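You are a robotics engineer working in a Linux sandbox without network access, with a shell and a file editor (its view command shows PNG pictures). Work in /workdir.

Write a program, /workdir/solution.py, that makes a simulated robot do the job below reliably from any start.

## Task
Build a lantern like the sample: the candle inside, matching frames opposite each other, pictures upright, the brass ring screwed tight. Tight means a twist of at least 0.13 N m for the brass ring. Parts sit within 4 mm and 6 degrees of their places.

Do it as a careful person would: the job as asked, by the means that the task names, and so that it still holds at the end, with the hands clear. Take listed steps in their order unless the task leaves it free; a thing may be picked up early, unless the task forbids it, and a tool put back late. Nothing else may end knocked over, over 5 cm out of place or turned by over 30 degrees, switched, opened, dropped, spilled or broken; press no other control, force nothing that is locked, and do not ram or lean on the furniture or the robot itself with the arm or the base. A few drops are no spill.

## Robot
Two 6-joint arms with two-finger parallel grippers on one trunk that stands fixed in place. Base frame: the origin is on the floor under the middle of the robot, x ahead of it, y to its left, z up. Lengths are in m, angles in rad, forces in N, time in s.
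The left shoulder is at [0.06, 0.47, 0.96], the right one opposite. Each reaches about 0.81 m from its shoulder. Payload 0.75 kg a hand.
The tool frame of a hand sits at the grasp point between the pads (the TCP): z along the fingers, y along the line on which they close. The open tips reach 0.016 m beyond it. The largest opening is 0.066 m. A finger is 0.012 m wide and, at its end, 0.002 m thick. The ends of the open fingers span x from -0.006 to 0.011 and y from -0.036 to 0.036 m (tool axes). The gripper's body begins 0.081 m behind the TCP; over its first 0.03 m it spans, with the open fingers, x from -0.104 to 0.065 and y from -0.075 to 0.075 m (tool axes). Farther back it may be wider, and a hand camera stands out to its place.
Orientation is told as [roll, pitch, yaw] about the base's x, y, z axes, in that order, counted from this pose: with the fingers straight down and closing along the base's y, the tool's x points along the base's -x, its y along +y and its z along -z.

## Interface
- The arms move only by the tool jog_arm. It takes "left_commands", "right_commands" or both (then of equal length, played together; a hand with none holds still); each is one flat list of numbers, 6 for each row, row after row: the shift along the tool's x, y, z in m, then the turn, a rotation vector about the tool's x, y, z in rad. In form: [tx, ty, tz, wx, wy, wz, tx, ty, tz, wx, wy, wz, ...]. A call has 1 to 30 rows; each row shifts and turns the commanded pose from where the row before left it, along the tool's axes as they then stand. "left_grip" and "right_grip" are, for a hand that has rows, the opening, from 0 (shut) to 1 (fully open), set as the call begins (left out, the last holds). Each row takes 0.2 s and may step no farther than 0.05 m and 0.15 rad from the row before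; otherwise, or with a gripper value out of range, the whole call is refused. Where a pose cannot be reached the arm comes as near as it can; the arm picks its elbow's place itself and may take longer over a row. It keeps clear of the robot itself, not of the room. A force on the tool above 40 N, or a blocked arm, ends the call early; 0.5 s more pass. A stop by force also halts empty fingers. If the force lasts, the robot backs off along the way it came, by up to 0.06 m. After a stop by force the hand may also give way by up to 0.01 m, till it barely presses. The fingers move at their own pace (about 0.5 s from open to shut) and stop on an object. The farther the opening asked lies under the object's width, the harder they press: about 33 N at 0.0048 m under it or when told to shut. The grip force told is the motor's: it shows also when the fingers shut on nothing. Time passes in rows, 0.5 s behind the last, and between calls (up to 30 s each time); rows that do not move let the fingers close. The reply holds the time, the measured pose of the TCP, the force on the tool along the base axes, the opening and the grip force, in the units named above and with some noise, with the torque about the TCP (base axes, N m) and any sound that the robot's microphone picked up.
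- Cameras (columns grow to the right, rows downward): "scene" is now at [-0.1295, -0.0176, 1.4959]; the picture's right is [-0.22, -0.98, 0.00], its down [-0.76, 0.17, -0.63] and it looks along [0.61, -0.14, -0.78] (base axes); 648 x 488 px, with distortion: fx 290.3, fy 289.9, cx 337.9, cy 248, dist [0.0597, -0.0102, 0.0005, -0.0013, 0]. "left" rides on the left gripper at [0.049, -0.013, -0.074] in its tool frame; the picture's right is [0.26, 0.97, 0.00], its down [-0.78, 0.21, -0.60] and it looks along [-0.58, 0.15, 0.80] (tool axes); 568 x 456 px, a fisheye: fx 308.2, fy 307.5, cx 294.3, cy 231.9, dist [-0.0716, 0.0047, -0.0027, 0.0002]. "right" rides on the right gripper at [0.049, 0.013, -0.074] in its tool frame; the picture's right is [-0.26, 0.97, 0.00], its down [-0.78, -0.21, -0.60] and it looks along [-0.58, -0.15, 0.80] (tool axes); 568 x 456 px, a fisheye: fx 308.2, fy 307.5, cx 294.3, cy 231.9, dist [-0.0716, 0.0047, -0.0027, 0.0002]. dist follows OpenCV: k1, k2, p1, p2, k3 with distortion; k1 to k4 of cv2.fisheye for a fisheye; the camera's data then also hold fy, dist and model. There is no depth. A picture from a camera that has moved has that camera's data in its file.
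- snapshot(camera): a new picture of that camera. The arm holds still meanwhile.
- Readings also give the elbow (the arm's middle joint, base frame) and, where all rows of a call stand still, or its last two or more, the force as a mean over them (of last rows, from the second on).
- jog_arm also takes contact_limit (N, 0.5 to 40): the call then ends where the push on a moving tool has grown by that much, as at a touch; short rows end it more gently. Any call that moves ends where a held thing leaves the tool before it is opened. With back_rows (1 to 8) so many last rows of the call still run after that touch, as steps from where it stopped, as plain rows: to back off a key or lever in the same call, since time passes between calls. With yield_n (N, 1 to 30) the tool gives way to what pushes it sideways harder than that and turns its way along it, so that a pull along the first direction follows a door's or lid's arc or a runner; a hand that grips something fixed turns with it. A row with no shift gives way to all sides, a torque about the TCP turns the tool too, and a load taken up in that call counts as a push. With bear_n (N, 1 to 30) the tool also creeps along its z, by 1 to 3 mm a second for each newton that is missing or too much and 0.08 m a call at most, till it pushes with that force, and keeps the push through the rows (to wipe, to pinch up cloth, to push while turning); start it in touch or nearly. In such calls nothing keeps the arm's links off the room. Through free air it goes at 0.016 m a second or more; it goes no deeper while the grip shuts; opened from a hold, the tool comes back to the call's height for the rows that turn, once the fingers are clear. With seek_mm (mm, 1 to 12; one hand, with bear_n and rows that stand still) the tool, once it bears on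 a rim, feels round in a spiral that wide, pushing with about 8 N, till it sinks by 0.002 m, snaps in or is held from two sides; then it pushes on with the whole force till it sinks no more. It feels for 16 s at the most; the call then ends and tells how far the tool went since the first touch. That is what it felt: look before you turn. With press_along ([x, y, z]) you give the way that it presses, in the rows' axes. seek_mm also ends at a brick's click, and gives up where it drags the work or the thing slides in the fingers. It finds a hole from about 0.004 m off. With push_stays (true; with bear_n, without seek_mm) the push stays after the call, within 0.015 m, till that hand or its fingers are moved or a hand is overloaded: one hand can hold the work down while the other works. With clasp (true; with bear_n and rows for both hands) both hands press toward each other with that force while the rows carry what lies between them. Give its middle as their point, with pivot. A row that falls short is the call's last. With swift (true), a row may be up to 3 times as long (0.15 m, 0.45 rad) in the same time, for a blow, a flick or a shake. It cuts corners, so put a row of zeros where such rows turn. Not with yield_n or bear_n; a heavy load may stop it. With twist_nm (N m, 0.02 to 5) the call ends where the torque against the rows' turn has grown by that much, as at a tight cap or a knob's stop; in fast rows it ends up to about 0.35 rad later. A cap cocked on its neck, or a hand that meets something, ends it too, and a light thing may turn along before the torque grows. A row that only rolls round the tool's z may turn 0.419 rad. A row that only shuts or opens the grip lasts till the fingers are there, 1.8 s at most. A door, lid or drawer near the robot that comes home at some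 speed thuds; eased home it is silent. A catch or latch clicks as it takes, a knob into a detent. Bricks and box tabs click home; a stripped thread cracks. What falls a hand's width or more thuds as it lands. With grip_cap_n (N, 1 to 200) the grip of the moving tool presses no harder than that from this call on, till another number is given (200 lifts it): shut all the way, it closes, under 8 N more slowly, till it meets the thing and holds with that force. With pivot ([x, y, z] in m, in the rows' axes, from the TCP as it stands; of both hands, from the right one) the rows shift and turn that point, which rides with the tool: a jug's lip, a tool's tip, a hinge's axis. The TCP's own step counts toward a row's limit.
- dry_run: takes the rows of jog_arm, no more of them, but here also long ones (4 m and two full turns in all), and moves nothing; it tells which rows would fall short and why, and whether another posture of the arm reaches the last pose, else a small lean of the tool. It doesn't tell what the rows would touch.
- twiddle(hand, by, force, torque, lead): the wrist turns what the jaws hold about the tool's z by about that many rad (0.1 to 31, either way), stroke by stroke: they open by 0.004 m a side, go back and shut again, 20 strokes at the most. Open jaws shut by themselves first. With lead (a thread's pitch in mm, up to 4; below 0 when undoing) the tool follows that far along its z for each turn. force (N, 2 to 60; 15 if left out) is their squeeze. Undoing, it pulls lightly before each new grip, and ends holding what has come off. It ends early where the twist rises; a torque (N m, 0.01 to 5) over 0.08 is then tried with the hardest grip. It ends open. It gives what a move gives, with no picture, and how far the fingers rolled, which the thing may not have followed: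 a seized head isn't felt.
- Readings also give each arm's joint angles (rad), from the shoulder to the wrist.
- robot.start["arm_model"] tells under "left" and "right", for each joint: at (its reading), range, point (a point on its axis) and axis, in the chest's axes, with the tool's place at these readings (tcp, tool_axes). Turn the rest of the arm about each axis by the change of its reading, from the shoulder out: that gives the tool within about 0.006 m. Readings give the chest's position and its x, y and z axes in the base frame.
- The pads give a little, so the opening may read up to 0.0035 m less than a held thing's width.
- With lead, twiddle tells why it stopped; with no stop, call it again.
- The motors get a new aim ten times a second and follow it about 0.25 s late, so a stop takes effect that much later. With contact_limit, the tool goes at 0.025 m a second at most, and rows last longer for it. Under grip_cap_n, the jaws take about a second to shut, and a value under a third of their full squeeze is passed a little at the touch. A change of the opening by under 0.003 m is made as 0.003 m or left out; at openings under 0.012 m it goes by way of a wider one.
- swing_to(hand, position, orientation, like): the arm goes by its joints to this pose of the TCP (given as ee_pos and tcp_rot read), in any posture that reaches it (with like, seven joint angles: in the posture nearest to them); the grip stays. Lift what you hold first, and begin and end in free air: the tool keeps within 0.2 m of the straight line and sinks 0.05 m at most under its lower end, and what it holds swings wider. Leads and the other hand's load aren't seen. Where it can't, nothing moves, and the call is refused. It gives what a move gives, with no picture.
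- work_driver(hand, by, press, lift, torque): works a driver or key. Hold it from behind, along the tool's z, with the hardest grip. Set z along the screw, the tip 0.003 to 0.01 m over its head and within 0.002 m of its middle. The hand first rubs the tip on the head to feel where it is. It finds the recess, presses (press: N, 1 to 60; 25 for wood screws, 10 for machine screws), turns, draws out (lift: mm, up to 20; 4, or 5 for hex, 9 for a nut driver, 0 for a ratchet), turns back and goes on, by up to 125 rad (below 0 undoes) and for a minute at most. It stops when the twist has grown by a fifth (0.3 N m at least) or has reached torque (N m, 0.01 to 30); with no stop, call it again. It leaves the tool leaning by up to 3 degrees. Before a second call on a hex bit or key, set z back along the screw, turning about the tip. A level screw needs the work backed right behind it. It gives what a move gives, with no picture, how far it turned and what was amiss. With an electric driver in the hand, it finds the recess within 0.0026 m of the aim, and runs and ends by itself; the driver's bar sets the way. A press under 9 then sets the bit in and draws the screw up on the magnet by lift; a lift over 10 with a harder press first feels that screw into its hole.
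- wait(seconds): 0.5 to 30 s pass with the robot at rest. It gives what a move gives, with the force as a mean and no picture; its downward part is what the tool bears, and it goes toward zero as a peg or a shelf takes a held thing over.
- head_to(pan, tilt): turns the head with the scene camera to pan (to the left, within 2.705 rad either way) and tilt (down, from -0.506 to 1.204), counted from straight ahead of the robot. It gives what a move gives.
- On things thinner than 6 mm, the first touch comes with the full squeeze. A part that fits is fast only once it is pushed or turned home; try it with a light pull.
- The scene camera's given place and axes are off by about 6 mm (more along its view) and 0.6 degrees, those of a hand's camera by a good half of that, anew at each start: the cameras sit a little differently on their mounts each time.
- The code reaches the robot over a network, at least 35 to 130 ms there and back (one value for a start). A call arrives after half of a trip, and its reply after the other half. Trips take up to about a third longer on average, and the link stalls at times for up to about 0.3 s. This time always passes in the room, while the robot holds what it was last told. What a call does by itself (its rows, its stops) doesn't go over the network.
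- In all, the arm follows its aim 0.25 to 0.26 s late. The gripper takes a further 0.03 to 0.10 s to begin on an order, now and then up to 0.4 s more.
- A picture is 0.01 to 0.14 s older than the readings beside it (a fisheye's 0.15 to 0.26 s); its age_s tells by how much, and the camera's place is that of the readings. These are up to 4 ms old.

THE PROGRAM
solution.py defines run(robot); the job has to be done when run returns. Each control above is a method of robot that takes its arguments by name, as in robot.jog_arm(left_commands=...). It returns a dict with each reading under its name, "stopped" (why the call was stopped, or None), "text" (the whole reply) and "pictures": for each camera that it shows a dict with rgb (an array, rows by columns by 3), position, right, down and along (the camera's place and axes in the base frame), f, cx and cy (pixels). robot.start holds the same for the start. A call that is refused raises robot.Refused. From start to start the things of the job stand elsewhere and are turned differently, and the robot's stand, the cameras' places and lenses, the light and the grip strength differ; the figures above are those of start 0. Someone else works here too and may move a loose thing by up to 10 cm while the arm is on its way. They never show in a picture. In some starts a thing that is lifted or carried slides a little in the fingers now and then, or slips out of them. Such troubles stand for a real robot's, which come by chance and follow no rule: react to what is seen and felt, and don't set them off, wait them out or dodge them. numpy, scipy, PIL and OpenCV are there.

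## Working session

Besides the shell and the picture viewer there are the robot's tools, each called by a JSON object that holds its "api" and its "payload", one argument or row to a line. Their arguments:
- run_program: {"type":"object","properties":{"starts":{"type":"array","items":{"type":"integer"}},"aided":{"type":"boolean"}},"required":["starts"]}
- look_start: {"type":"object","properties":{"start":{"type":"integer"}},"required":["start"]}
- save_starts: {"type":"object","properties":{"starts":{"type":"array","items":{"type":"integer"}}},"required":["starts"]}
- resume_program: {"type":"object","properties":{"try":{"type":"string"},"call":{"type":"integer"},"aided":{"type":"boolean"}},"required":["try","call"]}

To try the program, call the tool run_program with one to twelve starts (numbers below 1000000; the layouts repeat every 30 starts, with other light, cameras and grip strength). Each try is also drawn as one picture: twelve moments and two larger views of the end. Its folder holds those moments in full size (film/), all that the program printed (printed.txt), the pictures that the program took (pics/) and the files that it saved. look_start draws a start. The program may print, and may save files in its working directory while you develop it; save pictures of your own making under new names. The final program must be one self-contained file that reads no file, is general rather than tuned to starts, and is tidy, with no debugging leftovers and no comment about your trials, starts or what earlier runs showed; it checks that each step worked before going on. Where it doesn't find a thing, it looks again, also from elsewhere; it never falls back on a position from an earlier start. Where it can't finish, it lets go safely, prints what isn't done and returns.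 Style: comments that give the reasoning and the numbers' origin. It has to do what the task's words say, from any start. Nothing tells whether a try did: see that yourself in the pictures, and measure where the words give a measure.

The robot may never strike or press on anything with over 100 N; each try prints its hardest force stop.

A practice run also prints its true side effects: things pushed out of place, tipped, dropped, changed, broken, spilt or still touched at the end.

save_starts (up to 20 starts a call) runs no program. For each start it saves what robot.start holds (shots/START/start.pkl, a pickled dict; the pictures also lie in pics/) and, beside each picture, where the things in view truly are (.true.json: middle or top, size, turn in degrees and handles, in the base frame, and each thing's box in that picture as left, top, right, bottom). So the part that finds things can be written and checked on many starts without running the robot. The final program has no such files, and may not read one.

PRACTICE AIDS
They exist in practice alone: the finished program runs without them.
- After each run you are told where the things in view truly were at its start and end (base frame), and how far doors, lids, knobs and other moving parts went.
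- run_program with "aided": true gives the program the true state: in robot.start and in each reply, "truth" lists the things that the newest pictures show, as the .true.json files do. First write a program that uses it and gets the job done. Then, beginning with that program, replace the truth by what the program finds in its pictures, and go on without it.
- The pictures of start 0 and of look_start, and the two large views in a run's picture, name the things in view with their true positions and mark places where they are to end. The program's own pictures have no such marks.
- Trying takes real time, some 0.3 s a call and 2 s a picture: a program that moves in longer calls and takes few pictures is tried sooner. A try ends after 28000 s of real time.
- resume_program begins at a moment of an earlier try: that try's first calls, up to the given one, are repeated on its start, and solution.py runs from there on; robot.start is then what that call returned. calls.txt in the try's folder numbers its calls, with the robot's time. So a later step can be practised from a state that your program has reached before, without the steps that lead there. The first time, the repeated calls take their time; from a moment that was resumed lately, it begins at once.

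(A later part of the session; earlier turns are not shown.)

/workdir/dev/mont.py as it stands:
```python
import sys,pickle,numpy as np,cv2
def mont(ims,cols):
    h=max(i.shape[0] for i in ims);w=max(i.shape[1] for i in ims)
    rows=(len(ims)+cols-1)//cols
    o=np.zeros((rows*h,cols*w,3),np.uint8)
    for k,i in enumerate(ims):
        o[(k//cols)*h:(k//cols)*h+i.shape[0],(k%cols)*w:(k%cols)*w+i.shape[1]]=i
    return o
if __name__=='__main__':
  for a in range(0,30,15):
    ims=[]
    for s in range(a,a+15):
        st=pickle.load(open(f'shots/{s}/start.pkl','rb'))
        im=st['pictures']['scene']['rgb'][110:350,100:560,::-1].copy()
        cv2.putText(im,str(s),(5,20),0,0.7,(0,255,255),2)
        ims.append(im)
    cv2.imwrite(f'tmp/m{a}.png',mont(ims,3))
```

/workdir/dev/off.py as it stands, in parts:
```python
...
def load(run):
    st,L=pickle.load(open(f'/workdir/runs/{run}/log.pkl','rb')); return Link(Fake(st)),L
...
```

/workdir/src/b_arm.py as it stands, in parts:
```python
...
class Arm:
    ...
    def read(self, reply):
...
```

```bash
cd /workdir && cat src/a_geometry.py src/b_arm.py
```

```text
import collections
import functools
import itertools

import cv2
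import numpy as np
from scipy.optimize import least_squares
from scipy.spatial import ConvexHull
from scipy.spatial.transform import Rotation

MM = 0.001
DEG = np.pi / 180
X, Y, Z = np.eye(3)


class Trouble(Exception):
    """A step did not work; the message says what was seen or felt."""


# ---------------------------------------------------------------- geometry
# A pose is a 4 x 4 matrix; a twist is a shift and a rotation vector.

def shift(x=0.0, y=0.0, z=0.0):
    T = np.eye(4)
    T[:3, 3] = x, y, z
    return T


def turn(vector):
    T = np.eye(4)
    T[:3, :3] = cv2.Rodrigues(np.asarray(vector, float))[0]
    return T


def frame(origin, x, y, z):
    T = shift(*origin)
    T[:3, :3] = np.column_stack([x, y, z])
    return T


def twist(six):
    return shift(*six[:3]) @ turn(six[3:])


def twist_of(T):
    return np.r_[T[:3, 3], Rotation.from_matrix(T[:3, :3]).as_rotvec()]


def inv(T):
    return np.linalg.inv(T)


def carry(T, points):
    return np.asarray(points) @ T[:3, :3].T + T[:3, 3]


def unit(v):
    return v / (np.linalg.norm(v, axis=-1, keepdims=True) + 1e-12)


def norm(v):
    return np.linalg.norm(v, axis=-1)


def wrap(angle, period=2 * np.pi):
    return (angle + period / 2) % period - period / 2


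def heading(v):
    return np.arctan2(v[1], v[0])


def level(azimuth):
    return np.array([np.cos(azimuth), np.sin(azimuth), 0.0])


def standing(position, yaw):
    return shift(*position) @ turn(yaw * Z)


def spun(T, degrees):
    """A pose, turned about the plumb line by each of some angles."""
    return [standing(T[:3, 3], angle * DEG) @ shift(*-T[:3, 3]) @ T
            for angle in degrees]


def lean_of(T):
    """The angle between a thing's own z and the vertical."""
    return np.arccos(np.clip(T[2, 2], -1, 1))


def pointing(position, azimuth, tilt):
    """A tool pose with level jaws: the fingers point down, tilted towards
    the azimuth, and the hand's camera is on the side that they come from."""
    return standing(position, azimuth) @ turn((np.pi - tilt) * Y)


# -------------------------------------------------------------------- arms
# Link lengths and joint ranges as robot.start["arm_model"] gives them.
ELBOW = np.array([0.0595, 0.0, 0.3])
FOREARM = 0.3
WRIST_TO_TCP = 0.1998
JOINT_LOW = np.array([-3.054, -1.815, 0.035, -3.054, -1.833, -3.054])
JOINT_HIGH = np.array([3.054, 1.222, 3.107, 3.054, 2.199, 3.054])
STRETCH = 0.598        # shoulder to wrist; the elbow is straight at 0.606
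OPENING = 0.066
PADS_AT = 0.007        # the pads' middle, beyond the TCP
STIFFNESS = np.array([300, 265, 227, 100, 100, 100])    # N m a radian
STRIDE = 0.025         # of a row in free air


class Arm:
    """One arm, moved in true coordinates.

    Two things lie between a command and the true tool: the dead band of each
    joint, which shows in the readings, and an offset of each joint, which
    shows only in pictures (see Survey). Both are taken out here.
    """

    def __init__(self, link, hand):
        self.link, self.hand = link, hand
        side = 1 if hand == 'left' else -1
        self.shoulder = np.array([0.06, 0.47 * side, 0.9601])
        self.sense = np.array([-side, 1, 1, -side, 1, -side])
        self.offsets = np.zeros(6)
        self.read(link.robot.start)
        picture = link.robot.start['pictures'][hand]
        self.told_mount = inv(self.fk(self.q)) @ camera_pose(picture)
        self.mount = self.told_mount.copy()
        self.load = None                # the Body in the jaws,
        self.hold = np.eye(4)           # its pose in the tool frame,
        self.grasp = np.eye(4)          # and the grip that was meant
        self.stopped = False            # whether the command may be astray
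        self.resume(self.fk(self.q))

    def resume(self, command):
        """Take up from a commanded pose that the robot has set itself."""
        self.command, self.goal = command, self.tool()
        self.aim = self.q.copy()        # the joint readings that are meant
        self.trim = np.zeros(6)         # what feedback has added to them
        self.push = np.zeros(6)         # and what makes the tool press
        self.way = np.zeros(6)          # the edge of its band a joint is at

    def elbow(self, q):
        return (shift(*self.shoulder) @ turn(q[0] * Z) @ turn(q[1] * Y)
                @ shift(*ELBOW) @ turn(q[2] * Y))

    def fk(self, q):
        return (self.elbow(q) @ shift(z=FOREARM) @ turn(q[3] * Z)
                @ turn(q[4] * Y) @ turn(q[5] * Z) @ shift(z=WRIST_TO_TCP))

    def jacobian(self, q, tip=np.eye(4)):
        back = inv(self.fk(q) @ tip)
        return np.column_stack([twist_of(back @ self.fk(q + d) @ tip) / 1e-6
                                for d in np.eye(6) * 1e-6])

    def wrist(self, T):
        return T[:3, 3] - WRIST_TO_TCP * T[:3, 2]

    def stretch(self, T):
        return norm(self.wrist(T) - self.shoulder)

    def ik(self, T):
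        """Joint angles with the elbow up and the wrist bent down."""
        w = self.wrist(T) - self.shoulder
        upper = norm(ELBOW)
        cosine = (w @ w - upper ** 2 - FOREARM ** 2) / (2 * upper * FOREARM)
        bend = np.arccos(np.clip(cosine, -1, 1))
        crank = np.arctan2(ELBOW[0], ELBOW[2])
        rise = np.arctan2(norm(w[:2]), w[2]) - np.arctan2(
            FOREARM * np.sin(bend), upper + FOREARM * np.cos(bend))
        M = (turn(heading(w) * Z) @ turn((rise + bend) * Y)).T @ T
        return np.array([heading(w), rise - crank, bend + crank,
                         np.arctan2(M[1, 2], M[0, 2]),
                         np.arccos(np.clip(M[2, 2], -1, 1)),
                         np.arctan2(M[2, 1], -M[2, 0])])

    def reaches(self, T, spare=0.0):
        """Whether a true pose is in reach, with some metres to spare, and
        clear of the arm's own foot, its stops and the straight wrist."""
        q = self.ik(T) - self.offsets
        margin = 0.05 + 5 * spare
        return (self.stretch(T) < STRETCH - spare
                and norm(T[:2, 3] - self.shoulder[:2]) > 0.2
                and 0.42 < q[2] < 2.65 - margin
                and q[4] > 0.15 + margin and abs(q[3]) < 2.0
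                and (q > JOINT_LOW + margin).all()
                and (q < JOINT_HIGH - margin).all())

    def read(self, reply):
        # Angles are told to 0.1 degree but the TCP's place to 0.1 mm, so the
        # joints are mended to agree with that place.
        q = np.delete(reply[self.hand + '_joint angles'], 2) * self.sense
        T = self.fk(q)
        J = self.jacobian(q)[:3]
        off = T[:3, :3].T @ (reply[self.hand + '_ee_pos'] - T[:3, 3])
        self.q = q + J.T @ np.linalg.solve(J @ J.T + 0.005 * np.eye(3), off)
        self.width = reply[self.hand + '_gripper_width']
        self.squeeze = reply[self.hand + '_finger_force']
        self.force = np.array(reply[self.hand + '_ft_force'])
        self.torque = np.array(reply[self.hand + '_ft_torque'])

    def dropped(self):
        """Whether the jaws that should hold something have shut on nothing."""
        return self.load is not None and self.width < 2 * MM

    def tool(self):
        return self.fk(self.q + self.offsets)

    def bodies(self, T, width=None):
        """The hand and the forearm with the tool at a pose: with the jaws
        open so wide, or else as they are and with their load."""
        bodies = [Body('hand', hand_shape(round(width or self.width, 3)), T),
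                  Body('forearm', FOREARM_SHAPE, self.elbow(self.ik(T)))]
        if self.load and not width:
            bodies.append(Body('load', self.load.shape, T @ self.hold))
        return bodies

    def raised(self, T, rise):
        """The pose so much higher, drawn in if that is out of reach."""
        T = shift(z=rise) @ T
        w = self.wrist(T) - self.shoulder
        limit = np.sqrt(max((STRETCH - 5 * MM) ** 2 - w[2] ** 2, 0.01))
        return shift(*w[:2] * min(limit / norm(w[:2]) - 1, 0)) @ T

    def swing(self, T):
        """Go by the joints. This also ties the command to a known pose."""
        rpy = Rotation.from_matrix(T[:3, :3] @ np.diag([-1, 1, -1]))
        self.link.call('swing_to', hand=self.hand, position=T[:3, 3].tolist(),
                       orientation=rpy.as_euler('xyz').tolist(),
                       like=np.insert(self.ik(T) * self.sense, 2, 0).tolist())
        self.resume(T)
        self.stopped = False

    def line(self, start, goal, step):
        """Poses from start to goal, or None if one is out of reach. The wrist
        goes straight, since that line never leaves the ball of reach."""
        spin = twist_of(inv(start) @ goal)[3:]
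        length = norm(goal[:3, 3] - start[:3, 3])
        a, b = self.wrist(start), self.wrist(goal)
        spins = [spin]
        if norm(spin) > 1.5:            # the wrist's stop may be in the way
            spins.append(spin - 2 * np.pi * unit(spin))
        for spin in spins:
            count = int(np.ceil(max(length, norm(spin) / 4, 1e-6) / step))
            poses = []
            for s in np.arange(1, count + 1) / count:
                T = start @ turn(s * spin)
                T[:3, 3] = a + s * (b - a) + WRIST_TO_TCP * T[:3, 2]
                poses.append(T)
            joints = np.array([self.ik(T) for T in [start] + poses])
            if (abs(np.diff(joints, axis=0)).max() < 0.7
                    and all(self.reaches(T, -3 * MM) for T in poses[1:])
                    and self.reaches(goal, -3 * MM)):
                return poses
        return None

    def play(self, commands, **options):
        """Send commanded poses as rows; True if they all ran."""
        rows = []
        for T in commands:
            six = twist_of(inv(self.command) @ T)
            count = int(max(norm(six[:3]) / 0.048, norm(six[3:]) / 0.14)) + 1
            start = self.command
            for s in np.arange(1, count + 1) / count:
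                ahead = start @ twist(s * six)
                rows.append(twist_of(inv(self.command) @ ahead))
                self.command = ahead
        for first in range(0, len(rows), 30):
            options[self.hand + '_commands'] = np.ravel(
                rows[first:first + 30]).tolist()
            reply = self.link.call('jog_arm', **options)
            if reply['stopped'] or 'out of reach' in reply['text']:
                self.resume(self.fk(self.q))
                self.stopped = True
                return False
        return True

    def band(self, q):
        """Friction leaves each joint anywhere in a band beside its command.
        These are the bands' middles and half widths (rad), fitted to logged
        moves. The shoulder's grows with the lever of the arm's weight."""
        T = self.fk(q)
        middle = (0.35 * self.elbow(q)[:3, 3] + 0.4 * self.wrist(T)
                  + 0.25 * T[:3, 3])
        lever = (middle - self.shoulder) @ level(q[0])
        return (np.array([0.8, 4 + 50 * lever, 6.5, 0, 0.5, 0]) * 1e-3,
                np.array([2.3, 6 + 35 * lever, 7, 2.5, 2.5, 2.5]) * 1e-3)

    def drive(self, aims, rest, **options):
        """Take the joints through a list of readings, then rest for some
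        rows. The command of a joint that reverses jumps across its band."""
        commands = []
        for aim in aims:
            moving = abs(aim - self.aim) > 4e-4
            way = np.where(moving, np.sign(aim - self.aim), self.way)
            middle, half = self.band(aim)
            if not commands and (way != self.way).any():
                commands.append(self.fk(self.aim - middle + way * half))
            self.way, self.aim = way, np.where(moving, aim, self.aim)
            commands.append(self.fk(self.aim - middle + way * half))
        if not self.play(commands + commands[-1:] * rest, **options):
            raise Trouble(f'the {self.hand} arm was stopped on its way')

    def path(self, start, goals, step=STRIDE):
        """Poses through the goals, with a halt at each corner, which the
        lagging arm would cut otherwise."""
        poses = []
        for a, b in zip([start, *goals], goals):
            leg = self.line(a, b, step)
            if leg is None:
                return None
            poses += [a] + leg
        return poses

    def move(self, *goals, step=STRIDE, rest=0, **options):
        """Go through true poses, by so many metres a row. A goal beyond a
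        contact is a gentle push, of about 0.4 N a millimetre."""
        poses = self.path(self.goal, goals, step)
        if poses is None:
            raise Trouble(f'a pose is out of reach of the {self.hand} arm')
        self.goal = poses[-1]
        extra = self.trim + self.push - self.offsets
        self.drive([self.ik(T) + extra for T in poses[1:]], rest, **options)

    def miss(self, tip=np.eye(4)):
        """The twist from a point that rides with the tool to its goal."""
        return twist_of(inv(self.tool() @ tip) @ self.goal @ tip)

    def learn(self, gain, tip=np.eye(4)):
        """Trim the next moves by a share of what the last one has missed.
        Errors that hardly move the point are scatter, and are left."""
        weight = np.array([1, 1, 1, 0.1, 0.1, 0.1])
        J = weight[:, None] * self.jacobian(self.q, tip)
        self.trim += np.linalg.solve(J.T @ J + 6e-4 * np.eye(6),
                                     J.T @ (weight * gain * self.miss(tip)))

    def glide(self, goals, tip=np.eye(4)):
        """Come down through goals in a row, in free air. The joints then
        keep their ways, so that their misses stay alike and can be trimmed
        away, down to the 0.5 mm by which each row scatters."""
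        for goal in goals:
            self.move(goal, step=0.008, rest=1)
            # A stretched arm misses its height by up to 9 mm.
            if (self.tool() - goal)[2, 3] > 14 * MM:
                raise Trouble(f'the {self.hand} hand has met something')
            self.learn(0.5, tip)

    def press(self, force):
        """Bear straight down on what the tool touches, from now on. A lower
        goal would also shove it outward, by 0.6 mm a millimetre; so each
        joint is set back by just the torque that this force asks of it."""
        J = self.jacobian(self.q)[:3]
        self.push = -force * self.tool()[2, :3] @ J / STIFFNESS
        self.move(self.goal, rest=2)

    def relax(self):
        """Stop pushing, and stay where the tool has got to. The slight rise
        turns the shoulder's friction round, so that the hand is easy to lift."""
        self.goal = self.tool()
        self.trim[:] = self.push[:] = 0
        self.move(shift(z=0.5 * MM) @ self.goal, rest=1)

    def jiggle(self):
        """Shake the load by some 2 mm and 1 degree, with the waist and the
        wrist. The other joints hold still, and so keep up their push."""
        beats = np.sin(np.outer(np.arange(1, 17), [1, 0, 0, 0, 2, 3]) * np.pi / 8)
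        self.drive(self.aim + beats * [0.003, 0, 0, 0, 0.005, 0.02], 1)

    def roll(self, angle):
        """Turn the last joint alone, so that the others keep up their push."""
        self.goal = self.goal @ turn(angle * Z)
        self.drive([self.aim + angle * np.eye(6)[5]], 0)

    def grip(self, width):
        """Set the jaws' opening (m); 0 shuts them on what is between."""
        self.play([self.command], grip_cap_n=200,
                  **{self.hand + '_grip': float(min(width / OPENING, 1))})


def camera_pose(picture):
    T = frame(picture['position'], picture['right'], picture['down'],
              picture['along'])
    return twist(twist_of(T))


class Link:
    """The robot, with the arms' readings kept up to date."""

    def __init__(self, robot):
        self.robot = robot
        self.arms = [Arm(self, 'left'), Arm(self, 'right')]

    def call(self, name, **arguments):
        try:
            reply = getattr(self.robot, name)(**arguments)
        except self.robot.Refused as refusal:
            raise Trouble(f'{name} was refused: {refusal}') from None
        if 'left_ee_pos' in reply:
            for arm in self.arms:
                arm.read(reply)
        return reply
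```

```bash
cd /workdir && cat src/f_cell.py src/g_scout.py
```

```text
# ---------------------------------------------------- getting about, looking
TRAVEL_GAP = 0.025      # a travelling tool strays by up to 15 mm
BACK = shift(z=-0.05)   # from a grip to where the fingers are clear of it
# The robot's own stand, with the mast of the head.
PLATFORM = Body('platform', Shape().solid(box(0.3, 1.2, 0.7, 0.835, 0.025))
                .solid(box(0.14, 0.1, 0.835, 1.5, -0.19)), np.eye(4))


class Cell:
    """The two arms and what is known of the things on the table."""

    def __init__(self, robot):
        self.link = Link(robot)
        self.left, self.right = self.link.arms
        self.survey = Survey(self.link.arms)
        self.things = []
        self.zones = [PLATFORM]     # room to keep out of

    def other(self, arm):
        return self.right if arm is self.left else self.left

    def rest(self, *but):
        """All things but some and their riders."""
        but = [body for thing in but if thing for body in (thing, *thing.riders)]
        return [thing for thing in self.things if thing not in but]

    def obstacles(self, arm):
        other = self.other(arm)
        return (self.rest(arm.load, other.load) + other.bodies(other.goal)
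                + self.zones)

    @staticmethod
    def room(arm, T, obstacles, width=None):
        """The least gap between an arm, at a pose, and its surroundings."""
        bodies = arm.bodies(T, width)
        return min([body.gap(thing) for body in bodies for thing in obstacles]
                   + [(carry(body.T, body.shape.dots)[:, 2] - TABLE).min()
                      for body in bodies])

    def route(self, arm, start, goal):
        """The simplest way from start to goal that keeps its distance:
        straight, over the top, or round one side. Near an end that is itself
        close to something, it may only draw away."""
        obstacles = self.obstacles(arm)
        ends = [(T[:3, 3], self.room(arm, T, obstacles)) for T in (start, goal)]
        across = np.cross(Z, level(heading(goal[:3, 3] - start[:3, 3])))
        ways = [[goal]]
        for aside in (0, 0.06, -0.06, 0.12, -0.12):
            for z in max(start[2, 3], goal[2, 3]) + np.arange(0, 0.25, 0.03):
                a, b = (arm.raised(T, z - T[2, 3]) for T in (start, goal))
                bend = [arm.raised(shift(*aside * across) @ T, 0) for T in (a, b)]
                ways.append([a, *(bend if aside else []), b, goal])
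        for gap, some in ((TRAVEL_GAP, ways[:10]), (0.6 * TRAVEL_GAP, ways)):
            for way in some:
                poses = arm.path(start, way)
                if poses and all(
                        self.room(arm, T, obstacles) > min([gap] + [
                            room - 2 * MM + 0.1 * norm(T[:3, 3] - place)
                            for place, room in ends]) for T in poses):
                    return way
        return None

    def travel(self, arm, goal):
        """Go by a free way; a hand that is hemmed in first rises straight."""
        for _ in range(7):
            way = self.route(arm, arm.goal, goal)
            if way:
                arm.trim[:] = 0
                return arm.move(*way)
            NOTE('hemmed in')
            arm.move(arm.raised(arm.goal, 0.03), step=0.012)
        raise Trouble(f'the {arm.hand} arm finds no free way')

    @staticmethod
    def home(arm):
        """Where an arm waits, above and beside the work."""
        side = np.sign(arm.shoulder[1])
        return pointing((0.3, 0.34 * side, 1.08), -0.5 * side, 0)

    def face(self, arm, target, distance, azimuth, slant, roll=0, keep_off=(),
             shown=None):
        """Bring a camera to look at a point from about that distance, towards
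        that azimuth and slanted that much from the plumb. The point then shows
        over the gap between the fingers, 16 degrees off their line; the camera
        sits 7 degrees to one side of that gap. Open jaws hide least. The
        robot's stand may hide only a little of a body that is to be shown."""
        points = carry(shown.T, shown.shape.dots) if shown else target[None]
        obstacles = self.obstacles(arm)
        changes = itertools.product(range(14), range(-8, 15), range(-4, 5))
        for farther, flatter, round_ in sorted(
                changes, key=lambda c: c[0] + abs(c[1]) + 2 * abs(c[2])):
            angle = np.clip(slant + 3 * DEG * flatter, 0, 80 * DEG)
            way = azimuth + 10 * DEG * round_
            T = (pointing((0, 0, 0), way, angle) @ turn(roll * Z)
                 @ turn(16 * DEG * Y) @ turn(-7 * DEG * np.sign(arm.mount[1, 3]) * X))
            sight = level(way) * np.sin(angle) - Z * np.cos(angle)
            eye = target - (distance + 0.015 * farther) * sight
            T[:3, 3] = eye - T[:3, :3] @ arm.mount[:3, 3]
            if (arm.reaches(T, 0.015)
                    and hidden(PLATFORM.shape, eye, points).mean() < 0.3
                    and self.room(arm, T, obstacles) > TRAVEL_GAP
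                    and all(body.gap(kept) > 2 * TRAVEL_GAP
                            for body in arm.bodies(T) for kept in keep_off)):
                self.travel(arm, T)
                if not arm.load and arm.width < OPENING - 3 * MM:
                    arm.grip(OPENING)
                return
        raise Trouble(f'the {arm.hand} arm finds no place to look from')

    def snapshot(self, arm, camera_doubt=SURVEYED_CAMERA):
        """A View from where the hand is. A picture is up to 0.26 s old, so
        the arm rests first."""
        self.link.call('wait', seconds=0.5)
        picture = self.link.call('snapshot', camera=arm.hand)['pictures']
        view = View(picture[arm.hand], arm.tool() @ arm.mount, camera_doubt)
        fingers = Body('fingers', finger_shape(arm.width + 2 * MM), arm.tool())
        other = self.other(arm)
        view.near = other.bodies(other.tool(), other.width + 2 * MM) + [PLATFORM]
        if arm.load:
            view.near.append(fingers)
            arm.load.T = arm.tool() @ arm.hold
        else:
            view.blank(fingers.shape, fingers.T)
        return view

    def easiest(self, arm, thing, poses, grip, width, gap, lift, askew=0):
        """Of a thing's poses, the one that bends the wrist least in a grip (a
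        tool pose in the thing's axes). Jaws so wide must keep a gap to all
        else, and be able to lift it so far; past 5 cm they may turn it askew."""
        obstacles = self.rest(thing) + self.zones
        for pose in sorted(poses, key=lambda T: norm(arm.ik(T @ grip)[[3, 5]])):
            T = pose @ grip
            if (all(arm.reaches(U, 8 * MM)
                    for U in (T, T @ BACK, shift(z=min(lift, 0.05)) @ T))
                    and any(arm.reaches(U @ grip, 8 * MM) for U in
                            spun(shift(z=lift) @ pose, (-askew, askew)))
                    and all(self.room(arm, U, obstacles, width) > gap
                            for U in (T, T @ BACK))):
                return pose
        return None

    def grasp_for(self, arms, thing, grips, starts, ends, width, lift, askew=0):
        """The first grip with which an arm can take a thing in one of the
        poses `starts` and set it down in one of the `ends`. Returns the arm,
        the grip and these two poses. At need the fingers may brush past what
        stands next to it."""
        for gap, grip, arm in itertools.product((4 * MM, -2 * MM), grips, arms):
            start = self.easiest(arm, thing, starts, grip, width, gap, 0.02)
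            if start is not None:
                end = self.easiest(arm, thing, ends, grip, width, 4 * MM, lift,
                                   askew)
                if end is not None:
                    return arm, grip, start, end
        raise Trouble(f'no hand can get at the {thing.name}')


# ---------------------------------------------------------- finding things
LOOSE = doubt(10, 3, 0.7, 8)    # a thing at rest, as one arm sees it
TUMBLED = doubt(6, 6, 15, 20)
IN_SLOT = doubt(1, 0.3, 0.3, 0.1)
ON_STUD = doubt(0.3, 2.5, 1, 8)
# The pads leave a held thing free only in their own plane, its x-z plane.
IN_HAND = np.r_[3 * MM, 1 * MM, 2 * MM, 0.4 * DEG, 2 * DEG, 0.4 * DEG]
STILL_HELD = doubt(0.2, 0.2, 0.1, 0.1)
SET_DOWN = doubt(0.5, 4, 0.5, 0.5)
OTHER_CAMERA = doubt(4, 4, 0.3, 0.3)
SURE = 0.42         # true fits have a support over 0.5, false ones under 0.3
# Distance, azimuth, slant and roll of the pictures that calibrate an arm.
SURVEY_VIEWS = [(0.25, 0, 10, 0), (0.22, 35, 35, 0), (0.22, -35, 35, 0),
                (0.25, 0, 45, 0), (0.22, 0, 20, 70), (0.22, 0, 20, -70)]
# A search goes round the likely place, and looks from other sides.
SEARCH_VIEWS = [(shift(x, y), place) for x, y, place in (
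    (0, 0, (0.35, 0, 15)), (0, 0, (0.33, -40, 30)), (0, 0.1, (0.33, 40, 30)),
    (0, -0.1, (0.42, 0, 5)), (0.1, 0, (0.35, 0, 30)), (-0.1, 0, (0.35, 0, 5)))]
SQUARE_TURNS = range(-45, 45, 6)


def ring_rests(spot):
    """The poses in which the ring may rest: on its nut, or on its side, where
    the eye droops by some 10 degrees and may lean on something."""
    middle = shift(spot[0], spot[1], TRAY_FLOOR + 0.008)
    return spun(shift(spot[0], spot[1], TRAY_FLOOR), range(0, 180, 20)) + [
        T @ turn(roll * DEG * Z) @ shift(z=-0.02) for roll in range(0, 180, 36)
        for T in spun(middle @ turn(100 * DEG * X), range(0, 360, 15))]


def fallen_rests(thing):
    """The poses in which a thing may rest under where it has fallen from: on
    the table, or 2 cm higher on the board or the base. A post or a frame may
    lean on something, or lie."""
    slender = thing.shape in (POST, *FRAMES.values())
    return [T @ turn(lean * DEG * X) for z in (5 * MM, 20 * MM)
            for T in spun(shift(*thing.T[:2, 3], TABLE + z), range(0, 360, 10))
            for lean in range(0, 91 if slender else 1, 15)]


def in_place(T, place):
    """Whether a part stands in a hole. One that has missed it leans, or stands
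    at least 8 mm too high."""
    off = (inv(place) @ T)[:3, 3]
    return (norm(off[:2]) < 6 * MM and abs(off[2] + 2 * MM) < 6.5 * MM
            and lean_of(inv(place) @ T) < 3 * DEG)


def follow(views, body, others, arm):
    """Fit a body that may have slid or swivelled between an arm's pads. Steps
    from its pose are taken for as long as they fit clearly better, since
    other edges nearby would lead a free fit astray."""
    steps = [np.eye(4)] + [twist(way * six) for way in (-1, 1) for six in (
        np.r_[5 * MM, 0, 0, 0, 0, 0], np.r_[0, 0, 5 * MM, 0, 0, 0],
        np.r_[0, 0, 11 * MM, 0, 0, 0], np.r_[0, 0, 0, 0, 5 * DEG, 0])]
    fit(views, [body], others)
    for _ in range(4):
        pads = shift(*carry(inv(body.T) @ arm.tool(), PADS_AT * Z))
        trial = Body(body.name, body.shape, body.T, IN_HAND)
        find(views, trial, 0, [body.T @ pads @ step @ inv(pads) for step in steps],
             others)
        if trial.support < body.support + 0.04:
            break
        body.T, body.support = trial.T, trial.support


class Scout(Cell):
    """Finds the things with the hands' cameras, and finds them again."""

    def __init__(self, robot):
        super().__init__(robot)
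        self.lost = {}          # the things to seek, and whether each has fallen
        self.places = {}        # of the parts that go on the base, in its axes

    def look_at(self, arm, point, distance, azimuth=0, slant=20, roll=0,
                camera_doubt=FIXED):
        """Take a View of a point. Angles are in degrees, the azimuth counted
        from the way out from the shoulder."""
        self.face(arm, point, distance,
                  heading(point - arm.shoulder) + azimuth * DEG, slant * DEG,
                  roll * DEG)
        return self.snapshot(arm, camera_doubt)

    def match(self, views, thing, thing_doubt, span=0.012, poses=None):
        """Whether a thing and its riders show within a span of its pose, or
        of some other poses. If so, that is its pose from now on."""
        whole = thing.whole(thing_doubt)
        find(views, whole, span, poses, self.rest(thing))
        NOTE('match', thing.name, round(whole.support, 2), twist_of(inv(thing.T) @ whole.T) * 1e3 if span < .05 else whole.T[:3, 3] * 1e3)
        if whole.support > SURE:
            thing.T = whole.T
        return whole.support > SURE

    def lose(self, thing, fallen=False):
        """Note that a thing must be sought; returns the Trouble to raise."""
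        self.lost[thing] = fallen or self.lost.get(thing, False)
        return Trouble(f'the {thing.name} is not where it was')

    def carrier(self, thing):
        return next((body for body in self.things if thing in body.riders), None)

    def sight_base(self, arm, view, span, turns):
        """Add a view of the base to the survey, if the base shows in it."""
        base = Body('base', BASE, self.base.T, FIXED)
        cov = find([view], base, span, spun(base.T, turns))
        NOTE('calib', round(base.support, 2), (base.T - self.base.T)[:2, 3] * 1e3)
        if base.support > SURE:
            self.survey.add(arm, base.T, view.T, cov[6:, 6:])
            self.base.T = self.survey.base()
        return base.support > SURE

    def calibrate(self, arm):
        """Survey an arm on the base. If the views disagree, the base has been
        moved meanwhile, and they are taken anew."""
        self.survey.forget(arm)
        guess = self.base.T
        for aside, place in SEARCH_VIEWS:
            self.base.T = aside @ guess
            view = self.look_at(arm, self.base.T[:3, 3], *place, 0, RAW_CAMERA)
            if self.sight_base(arm, view, 0.16, SQUARE_TURNS):
                break
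        else:
            self.base.T = guess
            raise Trouble('the base is not to be seen')
        for place in SURVEY_VIEWS:
            view = self.look_at(arm, carry(self.base.T, BASE_HIGH * Z), *place,
                                RAW_CAMERA)
            if not self.sight_base(arm, view, 0.04, (-6, 0, 6)):
                raise Trouble('the base is not where it was')
        if not self.survey.agrees(arm):
            raise Trouble('the views of the base disagree')

    def search(self, arm, thing, poses=None, thing_doubt=LOOSE, span=0.12):
        """Look for a thing within some 20 cm of some poses, by default of its
        own one, turned any way. Other edges may mimic it in one view, so a
        second one has to agree."""
        def shows(views, aside):
            for twin in self.rest(thing):
                if twin.name == thing.name:
                    views[-1].blank(twin.shape, twin.T)
            return self.match(views, thing, thing_doubt, span,
                              [aside @ T for T in poses])

        guess, poses = thing.T, poses or spun(thing.T, SQUARE_TURNS)
        for aside, place in SEARCH_VIEWS:
            views = [self.look_at(arm, carry(aside @ poses[0], thing.shape.middle),
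                                  *place)]
            if shows(views, aside):
                views.append(self.look_at(
                    arm, carry(thing.T, thing.shape.middle), 0.3,
                    30 if place[1] <= 0 else -30, 30, 0, OTHER_CAMERA))
                if shows(views, aside):
                    views[1].doubt = FIXED
                    return views
        thing.T = guess
        raise Trouble(f'the {thing.name} is not to be seen')

    def find_ring(self):
        """The ring may lie in any way, which is too much to scan the table
        for. So each brass patch is tried, and then looked at from close by."""
        arm, ring = self.right, self.ring
        guess = carry(ring.T, RING.middle)
        for aside, place in SEARCH_VIEWS:
            view = self.look_at(arm, carry(aside, guess), *place)
            spots = view.spots('brass', TRAY_FLOOR + 0.01)
            for spot in sorted(spots, key=lambda spot: norm(spot - guess)):
                rests = ring_rests(spot)
                if (norm(spot - guess) < 0.3
                        and self.match([view], ring, TUMBLED, 0.016, rests)):
                    views = [self.look_at(arm, spot, 0.18, azimuth, 25, 0,
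                                          SURVEYED_CAMERA)
                             for azimuth in (-50, 30)]
                    if self.match(views, ring, TUMBLED, 0.016, rests):
                        NOTE('ring', carry(ring.T, 0.0237 * Z) * 1e3, lean_of(ring.T) / DEG)
                        return
        raise Trouble('the ring is not to be seen')

    def find_rack(self):
        """The board is found by the rows of posts and frames that stand in it.
        Each frame's colour, which goes with its picture, is then looked up."""
        board = self.board
        board.riders = [Body('post', POST, board.T @ T, LOOSE)
                        for T in POST_PLACES]
        views = self.search(self.left, board, spun(board.T, range(-16, 17, 4)))
        for T in FRAME_PLACES:
            frames = [Body(colour + ' frame', shape, board.T @ T, IN_SLOT)
                      for colour, shape in FRAMES.items()]
            for frame_ in frames:
                fit(views, [frame_], board.riders)
            NOTE('colours', [round(f.support, 2) for f in frames])
            board.riders.append(max(frames, key=lambda f: f.support))
            board.riders[-1].T, board.riders[-1].doubt = board.T @ T, LOOSE
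        if sum(part.shape is FRAMES['white'] for part in board.riders) != 2:
            raise Trouble('the frames are not two pairs')
        self.things += [board, *board.riders]

    def find_fallen(self, arm, thing):
        """Seek a fallen thing. It may well have dropped into a hole, the one
        it came from or the one it was meant for; it then rides there again."""
        seats = [(self.board, T) for T in POST_PLACES + FRAME_PLACES]
        rests = fallen_rests(thing)
        if thing in self.places:
            seats.append((self.base, self.places[thing]))
            rests.append(self.base.T @ self.places[thing])
        self.search(arm, thing, rests, TUMBLED, 0.08)
        NOTE('fallen', thing.T[:3, 3] * 1e3, lean_of(thing.T) / DEG, heading(thing.T[:, 0]) / DEG)
        for carrier, place in seats:
            if in_place(thing.T, carrier.T @ place):
                thing.T = carrier.T @ place
                carrier.riders.append(thing)

    def locate(self, thing):
        """Seek a lost thing: first in what it stood in, then round about."""
        # The right hand alone reaches the tray; else an empty one sees more.
        in_tray = thing.T[1, 3] < -0.15
        arm = self.right if in_tray else min(self.link.arms, key=lambda arm: (
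            arm.load is not None, norm(thing.T[:3, 3] - arm.shoulder)))
        carrier = self.carrier(thing)
        if carrier and not self.match(
                self.search(arm, carrier), thing, thing.doubt, 0.004,
                spun(thing.T, range(0, 180, 10)) if thing is self.ring else None):
            carrier.riders.remove(thing)
            self.lose(thing, fallen=True)
        if self.carrier(thing):
            pass
        elif thing is self.ring:
            self.find_ring()
        elif self.lost[thing]:
            self.find_fallen(arm, thing)
        else:
            self.search(arm, thing, [thing.T] if thing.shape is CANDLE else None)
        del self.lost[thing]
        self.travel(arm, self.home(arm))

    def measure(self, arm, thing):
        """Find a thing from where the hand is, so in this arm's own terms. A
        post alone shows its turn only to 4 degrees, enough to wedge it in its
        hole; so what a thing stands in is found first, and holds it."""
        views = [self.snapshot(arm, FIXED)]
        carrier = self.carrier(thing)
        if carrier and not self.match(views, carrier, LOOSE):
            raise self.lose(carrier)
        if not (self.match(views, thing, ON_STUD if thing is self.ring else IN_SLOT, 0) if carrier
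                else self.match(views, thing, thing.doubt)):
            raise self.lose(thing)

    def watch(self, arm, seat, target, low, distance, slant, normal=None):
        """Bring the other hand's camera to where it sees a seat and a target
        over it, clear of an arm that will come down to the pose `low`. A flat
        thing is seen from within 20 degrees of its normal."""
        other = self.other(arm)
        azimuth = heading(target - other.shoulder)
        if normal is not None:
            off = wrap(heading(normal) - azimuth, np.pi)
            azimuth += off - np.clip(off, -20 * DEG, 20 * DEG)
        self.face(other, target, distance, azimuth, slant * DEG, 0,
                  [body for T in (arm.goal, low, low @ BACK)
                   for body in arm.bodies(T)], seat)
        NOTE('watch', normal is not None and (lambda d: (round(wrap(heading(d) - heading(normal), np.pi) / DEG), round(norm(d) * 1e3), round(np.arccos(-unit(d)[2]) / DEG)))(target - (other.goal @ other.mount)[:3, 3]))

    def sight(self, arm, part, seat, part_doubt):
        """Find a part and its seat as both hands see them, in this arm's
        terms."""
        own = self.snapshot(arm, FIXED)
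        side = self.snapshot(self.other(arm), doubt(4, 4, 0.01, 0.01))
        seat.T = standing(seat.T[:3, 3], heading(seat.T[:, 0]))
        seen, under = part.whole(part_doubt), seat.whole(FIXED)
        others = self.rest(part, seat)
        find([side], under, 0.012, None, others + [seen])
        if under.support < SURE:
            raise self.lose(seat)
        # The other arm's terms differ by up to 5 mm, so its camera is placed
        # by what both cameras see: the seat, which may have been nudged, or
        # else the roof, which covers that.
        camera = inv(under.T) @ side.T
        if part.shape is ROOF:
            follow([own], seen, others, arm)
            twin = Body('roof', seen.shape, seen.T, FIXED)
            find([side], twin, 0.012, None, others + [under])
            places = [seen.T @ inv(twin.T) @ side.T @ inv(camera)]
        else:
            places = [seat.T] + scan([own], under.shape, [seat.T], 0.012,
                                     others + [seen])
        under.doubt, side.doubt = doubt(10, 3, 0.3, 8), OTHER_CAMERA
        trials = []
        for under.T in places:
            side.T = under.T @ camera
            fit([own, side], [under], others + [seen])
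            trials.append((under.support, under.T, side.T))
        _, under.T, side.T = max(trials, key=lambda trial: trial[0])
        side.doubt = doubt(1, 1, 0.01, 0.01)
        follow([own, side], seen, others + [under], arm)
        side.doubt = OTHER_CAMERA
        fit([own, side], [seen, under], others, (3, 2, 2))
        NOTE('sight', round(seen.support, 2), twist_of(inv(part.T) @ seen.T) * 1e3, round(under.support, 2), twist_of(inv(seat.T) @ under.T) * 1e3, [round(t[0], 2) for t in trials])
        part.T, part.support, seat.T = seen.T, seen.support, under.T
```

```bash
cd /workdir && cat tmp/r1.py; cat dev/st.py; cat dev/n.sh; for s in 141 124 120; do echo == $s; grep -n -E "stroke|take miss|width|tight|TROUBLE|!!" runs/025_start$s/notes.txt | awk 'NR<=60' | cut -c1-170 | sed -n 6,48p; done
```

```text
exec(open('/workdir/dev/off.py').read())
for d in sorted(sum((glob.glob(f'/workdir/runs/{r}_start*') for r in sys.argv[1:]),[])):
    run=d.split('/')[-1]; link,L=load(run); out=[]; on=False; m=None; zr=0
    for l in open(d+'/notes.txt'):
        w=l.replace('[',' ').replace(']',' ').split()
        if len(w)<3: continue
        if w[1]=='match' and w[2]=='ring': zr=float(w[6])
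        if w[1]=='take': c=int(w[0]); m=[float(x) for x in w[3:6]]; r=L[c-1][2]; m+=[r['right_ft_force'][2],r['right_gripper_width']*1e3]
        if w[1]=='width' and m and m[4]<17: out.append(f"{m[2]:.1f}/{m[3]:.0f}/{float(w[2])*1e3:.1f}"+('*' if not 3<float(w[2])*1e3<7 else '')); m=None
        if w[1]=='!!': out.append('!')
    print(run[2]+run[-3:],*out)
import sys,re,glob
for d in sorted(glob.glob(f'/workdir/runs/{sys.argv[1]}_start*')):
    try: T=open(d+'/notes.txt').read().split('\n')
    except OSError: continue
    out=[];cur=None; rolls=[]
    for l in T:
        w=l.split()
        if len(w)<2: continue
        if w[1]=='=====' : out.append(' '+(w[3][0] if w[3]=='frame' else w[2][:2] if w[2][0] in 'rc' else w[2][0])+':')
        elif w[1]=='hover': out.append('.')
        elif w[1]=='jiggled': out.append('j')
        elif w[1]=='TROUBLE': out.append(f' <{w[0]} {" ".join(w[2:])}> ')
        elif w[1]=='hemmed': out.append('h')
        elif w[1]=='!!': out.append(' !!'+w[0]+re.sub(r"'?\w+ joints allow[^\]]*\]\"?,?",'',l.split('!!')[1])[:110]+' ')
        elif w[1]=='roll': rolls.append((float(w[5]),float(w[6])))
        elif w[1]=='stroke': out.append('s')
        elif w[1]=='tight': out.append(f'[{rolls[-1][0]}|'+' '.join(f'{r[1]}' for r in rolls[-4:])+f' h{float(l.replace("["," ").replace("]"," ").split()[4])-57.8:.1f}]')
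    print(d.split('start')[1],''.join(out))
#!/bin/bash
# usage: n.sh run_start from-pattern lines
sed -n "/$2/,\$p" /workdir/runs/$1/notes.txt | sed -E 's/ +/ /g; s/\[ /[/g' | head -${3:-40} | cut -c1-${4:-170}
== 141
53:[137]   !! jog_arm ["right joints allow a turn about the tool's z of: [3.84, -2.094]", 'stopped in row 3 (right hand): the held thing left the tool; the commanded pose
54:[137] TROUBLE the right arm was stopped on its way
56:[147]   !! jog_arm ["right joints allow a turn about the tool's z of: [3.84, -2.269]", 'stops so far: 1, the hardest at 40 N', 'stopped in row 3 (right hand): the forc
57:[147] TROUBLE the right arm was stopped on its way
59:[157] take miss [ 0.4   0.15  4.36 -4.78  2.14  2.77]
60:[159] width 0.0058 3.9
68:[180] stroke 0 height 4.7 [ 336.68 -386.31] -6.9
92:[213] take miss [0.78 0.39 0.47 0.49 0.79 4.17]
93:[215] width 0.005 27.6
94:[215] stroke 1 height 3.6 [ 334.82 -386.76] -7.5
113:[243] take miss [0.59 0.12 1.3  2.72 1.96 4.15]
114:[245] width 0.005 27.5
115:[245] stroke 2 height 2.0 [ 334.14 -386.71] -7.2
133:[272] take miss [-0.65  0.23  2.09 -2.54 -2.43  5.34]
134:[274] width 0.005 27.9
135:[274] stroke 3 height 0.9 [ 331.16 -387.65] -7.4
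153:[301] take miss [ 0.83  0.44  2.78 -6.38  6.15  0.56]
154:[303] width 0.005 28.6
155:[303] stroke 4 height 0.3 [ 329.29 -388.  ] -7.5
173:[330] take miss [-1.08  0.25  0.94 -3.36  2.35 -3.3 ]
174:[332] width 0.0053 27.8
175:[332] stroke 5 height 0.7 [ 326.11 -389.37] -7.8
193:[359] take miss [ 0.57 -0.01  1.12 -2.24  1.37 -0.07]
194:[361] width 0.0048 28.1
195:[361] stroke 6 height 0.4 [ 322.43 -390.64] -7.4
214:[389] take miss [ 0.37  0.45  1.51 -8.88  6.26 -1.36]
215:[391] width 0.005 28.4
216:[391] stroke 7 height -0.7 [ 319.95 -391.45] -7.6
227:[405] tight [  -0.05    0.03   57.9     4.77  -14.03 -213.12]
231:[413] take miss [ 0.53 -0.24 -0.24 -0.48 -0.09  0.03]
232:[414] width 0.0149 27.7
246:[447] take miss [-0.28 -0.39 -0.03  3.96  1.62  3.68]
247:[448] width 0.0149 27.9
261:[481] take miss [-1.24  1.96 -2.41 -8.35 -2.47  2.59]
262:[482] width 0.0149 28.0
276:[516] take miss [-0.44  1.09 -0.93 -1.45 -2.11 -3.04]
277:[517] width 0.0149 28.3
291:[550] take miss [-0.19  0.89 -0.58 -1.9   1.87  0.85]
292:[551] width 0.011 27.9
307:[595] take miss [-2.16  0.79 -2.13 -0.68 -5.47 -1.52]
308:[596] width 0.011 27.8
324:[639] take miss [-0.49  0.24 -0.93 -3.31 -1.86  0.4 ]
325:[640] width 0.0108 27.8
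== 124
54:[138] width 0.023 23.0
61:[163] take miss [ 0.22  0.27 -0.54  1.39 -2.71  1.46]
62:[164] width 0.0238 22.6
68:[189] take miss [-0.4   0.95  1.04 -0.27 -0.89  1.69]
69:[191] width 0.0051 23.3
77:[212] stroke 0 height 4.4 [ 441.05 -391.79] 1.6
102:[246] take miss [ 0.15  1.45  1.16 -4.1   0.81 -3.41]
103:[248] width 0.0051 22.6
104:[248] stroke 1 height 3.3 [ 444.19 -390.32] 1.0
122:[275] take miss [ 0.1   0.17  1.36 -3.18  0.56  1.43]
123:[277] width 0.0051 22.9
124:[277] stroke 2 height 2.3 [ 447.57 -391.32] 0.9
142:[304] take miss [-0.16  1.09  1.31  2.27  1.51  1.94]
143:[306] width 0.0047 23.4
144:[306] stroke 3 height 1.8 [ 448.07 -392.93] 0.5
163:[334] take miss [ 0.22 -0.28  1.43  1.96  2.46  0.49]
164:[336] width 0.0043 22.7
165:[336] stroke 4 height 1.5 [ 452.65 -392.3 ] 1.1
183:[363] take miss [0.66 0.74 1.21 3.54 1.97 3.29]
184:[365] width 0.0016 22.8
185:[367] TROUBLE the jaws have missed the ring
188:[378] take miss [-0.93  0.25  1.88 -3.61  2.03 -1.65]
189:[380] width 0.0047 23.0
190:[380] stroke 0 height 0.3 [ 457.3  -392.86] -0.3
208:[407] take miss [ 0.95  0.65  0.31 -2.84 -1.26  1.09]
209:[409] width 0.0016 22.7
210:[411] TROUBLE the jaws have missed the ring
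213:[420] take miss [0.37 0.91 1.45 2.38 0.7  2.17]
214:[422] width 0.0016 23.0
215:[424] TROUBLE the jaws have missed the ring
218:[433] take miss [ 0.39  0.41  1.09 -3.94  1.03  1.07]
219:[435] width 0.0051 23.2
220:[435] stroke 0 height 0.4 [ 464.17 -395.33] 2.0
238:[462] take miss [-0.15  0.02  0.8  -1.15  2.22  3.71]
239:[464] width 0.0047 23.0
240:[464] stroke 1 height 0.3 [ 465.75 -396.17] 2.2
252:[479] tight [  -0.14   -0.21   56.74   -3.86   -3.89 -476.35]
256:[486] take miss [ -0.36   0.04  -0.58   1.42 -11.03  -1.44]
257:[487] width 0.0148 23.2
271:[520] take miss [ -0.04  -0.15  -0.6    7.04 -10.44  -3.44]
272:[521] width 0.0148 22.8
286:[554] take miss [-0.59  0.68 -0.27  1.43 -1.47 -6.43]
287:[555] width 0.0148 23.3
== 120
53:[139] width 0.0053 22.0
61:[160] stroke 0 height 3.9 [ 435.92 -387.21] -0.4
86:[194] take miss [-0.01  0.28  1.61 -0.12  0.51  2.53]
87:[196] width 0.0053 21.7
88:[196] stroke 1 height 2.9 [ 437.07 -386.25] -0.4
107:[224] take miss [ 0.6  -0.09  1.95 -4.3   1.14  1.11]
108:[226] width 0.0053 22.0
109:[226] stroke 2 height 1.9 [ 438.02 -388.64] -0.1
127:[253] take miss [ 0.77  0.53  1.87 -0.02  0.11  0.58]
128:[255] width 0.0053 21.4
129:[255] stroke 3 height 1.2 [ 439.79 -391.31] 0.4
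147:[282] take miss [0.7  0.55 1.71 0.46 0.79 1.76]
148:[284] width 0.0053 22.6
149:[284] stroke 4 height 1.1 [ 440.65 -393.13] 0.1
167:[311] take miss [ 0.7   0.68  1.71 -2.57  1.57  1.56]
168:[313] width 0.0049 22.4
169:[313] stroke 5 height 0.3 [ 441.9  -395.24] 0.0
187:[340] take miss [ 0.37  0.89  2.8  -3.69  1.65  0.02]
188:[342] width 0.0053 22.3
189:[342] stroke 6 height -0.4 [ 446.82 -395.41] -0.3
207:[369] take miss [ 1.95  1.14  2.5  -5.43  9.71 -0.58]
208:[371] width 0.0053 21.8
209:[371] stroke 7 height -0.8 [ 448.55 -397.21] -1.0
220:[386] TROUBLE the roof is not where it was
225:[405] take miss [-0.62  0.42  1.29 -3.23  0.89 -1.48]
226:[407] width 0.0053 21.8
227:[407] stroke 0 height -0.0 [ 453.48 -399.52] -17.6
232:[415] tight [  -0.01   -0.01   58.04   13.16   -4.66 2436.42]
236:[422] take miss [ 0.02  1.14  0.46 -5.12  0.56 -1.74]
237:[423] width 0.015 21.7
251:[456] take miss [-0.97  1.69 -1.58 -5.47 -5.99  1.81]
252:[457] width 0.015 21.8
267:[492] take miss [-0.07  0.13 -0.42 -1.54 -0.14  1.74]
268:[493] width 0.015 22.0
281:[525] take miss [-0.29  0.2   0.48 -0.08  0.84  1.31]
282:[526] width 0.015 22.2
296:[560] take miss [ 0.25  0.63 -0.35 -0.53 -0.11 -4.11]
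297:[561] width 0.0112 22.1
313:[606] take miss [-0.   -0.16 -0.77 -0.21 -1.91  0.94]
314:[607] width 0.0112 22.2
330:[650] take miss [ 0.07  0.38 -0.4   3.38 -2.15  0.01]
331:[651] width 0.0112 22.0
347:[694] take miss [ 1.07  1.02 -0.24  1.32  0.47  1.83]
```

```bash
cd /workdir && cat dev/off.py | head -40; cat > tmp/r2.py <<'E'
exec(open('/workdir/dev/off.py').read())
for d in sorted(sum((glob.glob(f'/workdir/runs/{r}*') for r in sys.argv[1:]),[])):
    run=d.split('/')[-1]; link,L=load(run); out=[]; m=None
    for l in open(d+'/notes.txt'):
        w=l.replace('[',' ').replace(']',' ').split()
        if len(w)<3: continue
        if w[1]=='take': c=int(w[0]); m=float(w[5]); op=L[c-1][2]['right_gripper_width']
        if w[1]=='width' and m is not None and op<.017:
            z=[L[k][3]['right']['tool'][2,3]*1e3 for k in (c-1,c,c+1)]
            f=L[c-1][2]['right_ft_force'][2]
            out.append(f"{m:.1f},{f:.0f}N,{z[1]-z[0]:+.1f},{z[2]-z[1]:+.1f}={float(w[2])*1e3:.1f}"+('*' if not 3<float(w[2])*1e3<7 else '')); m=None
    print(run[-3:],*out)
E
python3 tmp/r2.py 025_start124 025_start125 025_start137 025_start141 025_start120 025_start116
```

```text
# offline helpers: loads the production code
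import glob, pickle, sys, time, json
sys.path.insert(0,'/workdir/dev')
for f in sorted(glob.glob('/workdir/src/[a-z]_*.py')): exec(compile(open(f).read(), f, 'exec'))
from mont import mont
np.set_printoptions(precision=2, suppress=True, linewidth=170)
class Fake:
    def __init__(s, st): s.start=st
def load(run):
    st,L=pickle.load(open(f'/workdir/runs/{run}/log.pkl','rb')); return Link(Fake(st)),L
def draw(view, bodies, others=(), scale=2, crop=None, gamma=1):
    im=(255*((view.rgb-6).clip(0,255)/255)**gamma).astype(np.uint8)[...,::-1].copy()
    e=cv2.morphologyEx(view.free,cv2.MORPH_GRADIENT,np.ones((2,2)))>0; im[e]=(255,0,255)
    im=cv2.resize(im,None,fx=scale,fy=scale,interpolation=cv2.INTER_CUBIC); U=[]
    for b in bodies:
        P,u,n,c,_=view.outline(b.shape,b.T,[o for o in (*bodies,*others) if o is not b]); U.append(u)
        for p in u: cv2.circle(im,tuple(int(v) for v in ((p+.5)*scale-.5)*16),int(max(10,5*scale)),(255,255,0),-1,cv2.LINE_AA,4)
    if crop:
        U=np.vstack(U); c=((U.min(0)+U.max(0))/2*scale).astype(int); h=crop//2
        im=cv2.copyMakeBorder(im,crop,crop,crop,crop,0); c=c.clip(0,int(568*scale))+crop; im=im[c[1]-h:c[1]+h,c[0]-h:c[0]+h]
    return im
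def truth_of(s):
    th={}
    for c in ['scene','left','right']:
        for t in json.load(open(f'/workdir/shots/{s%30}/pics/000_{c}.true.json'))['things']: th[(t['name'],tuple(t.get('centre',())))]=t
    return list(th.values())
def one(s,name): return [t for t in truth_of(s) if t['name']==name][0]
def mkview(arm,p,dbt=None,width=.066):
    q=arm.ik(camera_pose(p)@inv(arm.told_mount)); T=arm.fk(q+arm.offsets)
    v=View(p,T@arm.mount,SURVEYED_CAMERA if dbt is None else dbt); v.blank(finger_shape(width),T); v.q=q; v.tool=T
    return v
def calib008(s,verbose=False):
    link,L=load(f'008_start{s}'); t=one(s,'lantern base'); sv=Survey(link.arms)
    b=Body('base',BASE,standing([*t['centre'][:2],TABLE],t['yaw']*DEG),FIXED); V={}
    for h in ('right','left'):
        pics=[r['pictures'][h] for n,k,r,_ in L if n=='snapshot' and k['camera']==h]; arm=link.arms[h=='right']
        for p in pics[1:8]:
            v=mkview(arm,p,RAW_CAMERA); T0=v.T; cov=find([v],b,.04,np.array([-5,0,5])*DEG)
            if not sv.places: sv.new_place(b.T)
            t0=time.time(); sv.add(arm,v.q,inv(b.T)@v.T,cov[6:,6:]); b.T=sv.base()
116 1.9,7N,+1.6,+0.0=4.9
120 3.8,13N,+0.3,+0.9=5.3 1.6,5N,+1.2,+1.1=5.3 1.9,6N,+2.2,+0.3=5.3 1.9,7N,+0.2,+1.8=5.3 1.7,7N,+0.6,+0.9=5.3 1.7,6N,+2.4,+0.4=4.9 2.8,8N,+1.2,+0.4=5.3 2.5,6N,+2.4,+0.5=5.3 1.3,4N,+0.4,+0.5=5.3
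124 1.0,4N,+1.8,+0.4=5.1 1.2,4N,+1.8,+0.4=5.1 1.4,4N,+1.6,+0.4=5.1 1.3,4N,+3.7,+0.5=4.7 1.4,4N,+3.6,+0.4=4.3 1.2,4N,+3.5,+3.3=1.6* 1.9,4N,+3.3,+1.0=4.7 0.3,3N,+3.4,+3.5=1.6* 1.4,4N,+4.0,+2.6=1.6* 1.1,4N,+3.6,+0.4=5.1 0.8,3N,+4.0,+0.5=4.7
125 1.7,4N,+1.8,+0.5=5.0 0.2,5N,+0.3,+1.0=4.9 0.6,5N,+1.7,+0.4=4.9 0.7,4N,+1.6,+0.4=5.0 1.4,8N,+3.3,+0.4=4.7 0.9,2N,+3.5,+0.5=4.7 0.6,4N,+4.6,+0.7=4.3 1.5,4N,+4.9,+1.6=1.8* 1.8,3N,+5.5,+1.2=1.6* 1.9,4N,+4.4,+0.4=4.7 1.1,-1N,+0.3,+0.3=14.8*
137 3.0,9N,+0.5,+1.2=5.0 2.1,8N,+1.6,+0.1=5.0 1.6,8N,+2.2,+0.3=5.0 1.9,7N,+1.2,+0.1=5.0 1.5,8N,+1.1,+0.4=5.0 1.7,10N,+1.2,+0.4=5.1 1.5,8N,+0.6,+1.2=5.1 1.7,6N,+0.5,+1.2=5.0 1.5,8N,+0.5,+1.0=5.0
141 4.4,17N,+0.7,+2.0=5.8 0.5,5N,+1.1,+0.4=5.0 1.3,6N,+0.9,+1.4=5.0 2.1,8N,+2.4,+0.4=5.0 2.8,15N,+2.1,+0.4=5.0 0.9,7N,+1.0,+0.3=5.3 1.1,5N,+2.7,+0.4=4.8 1.5,9N,+1.8,+0.0=5.0
```

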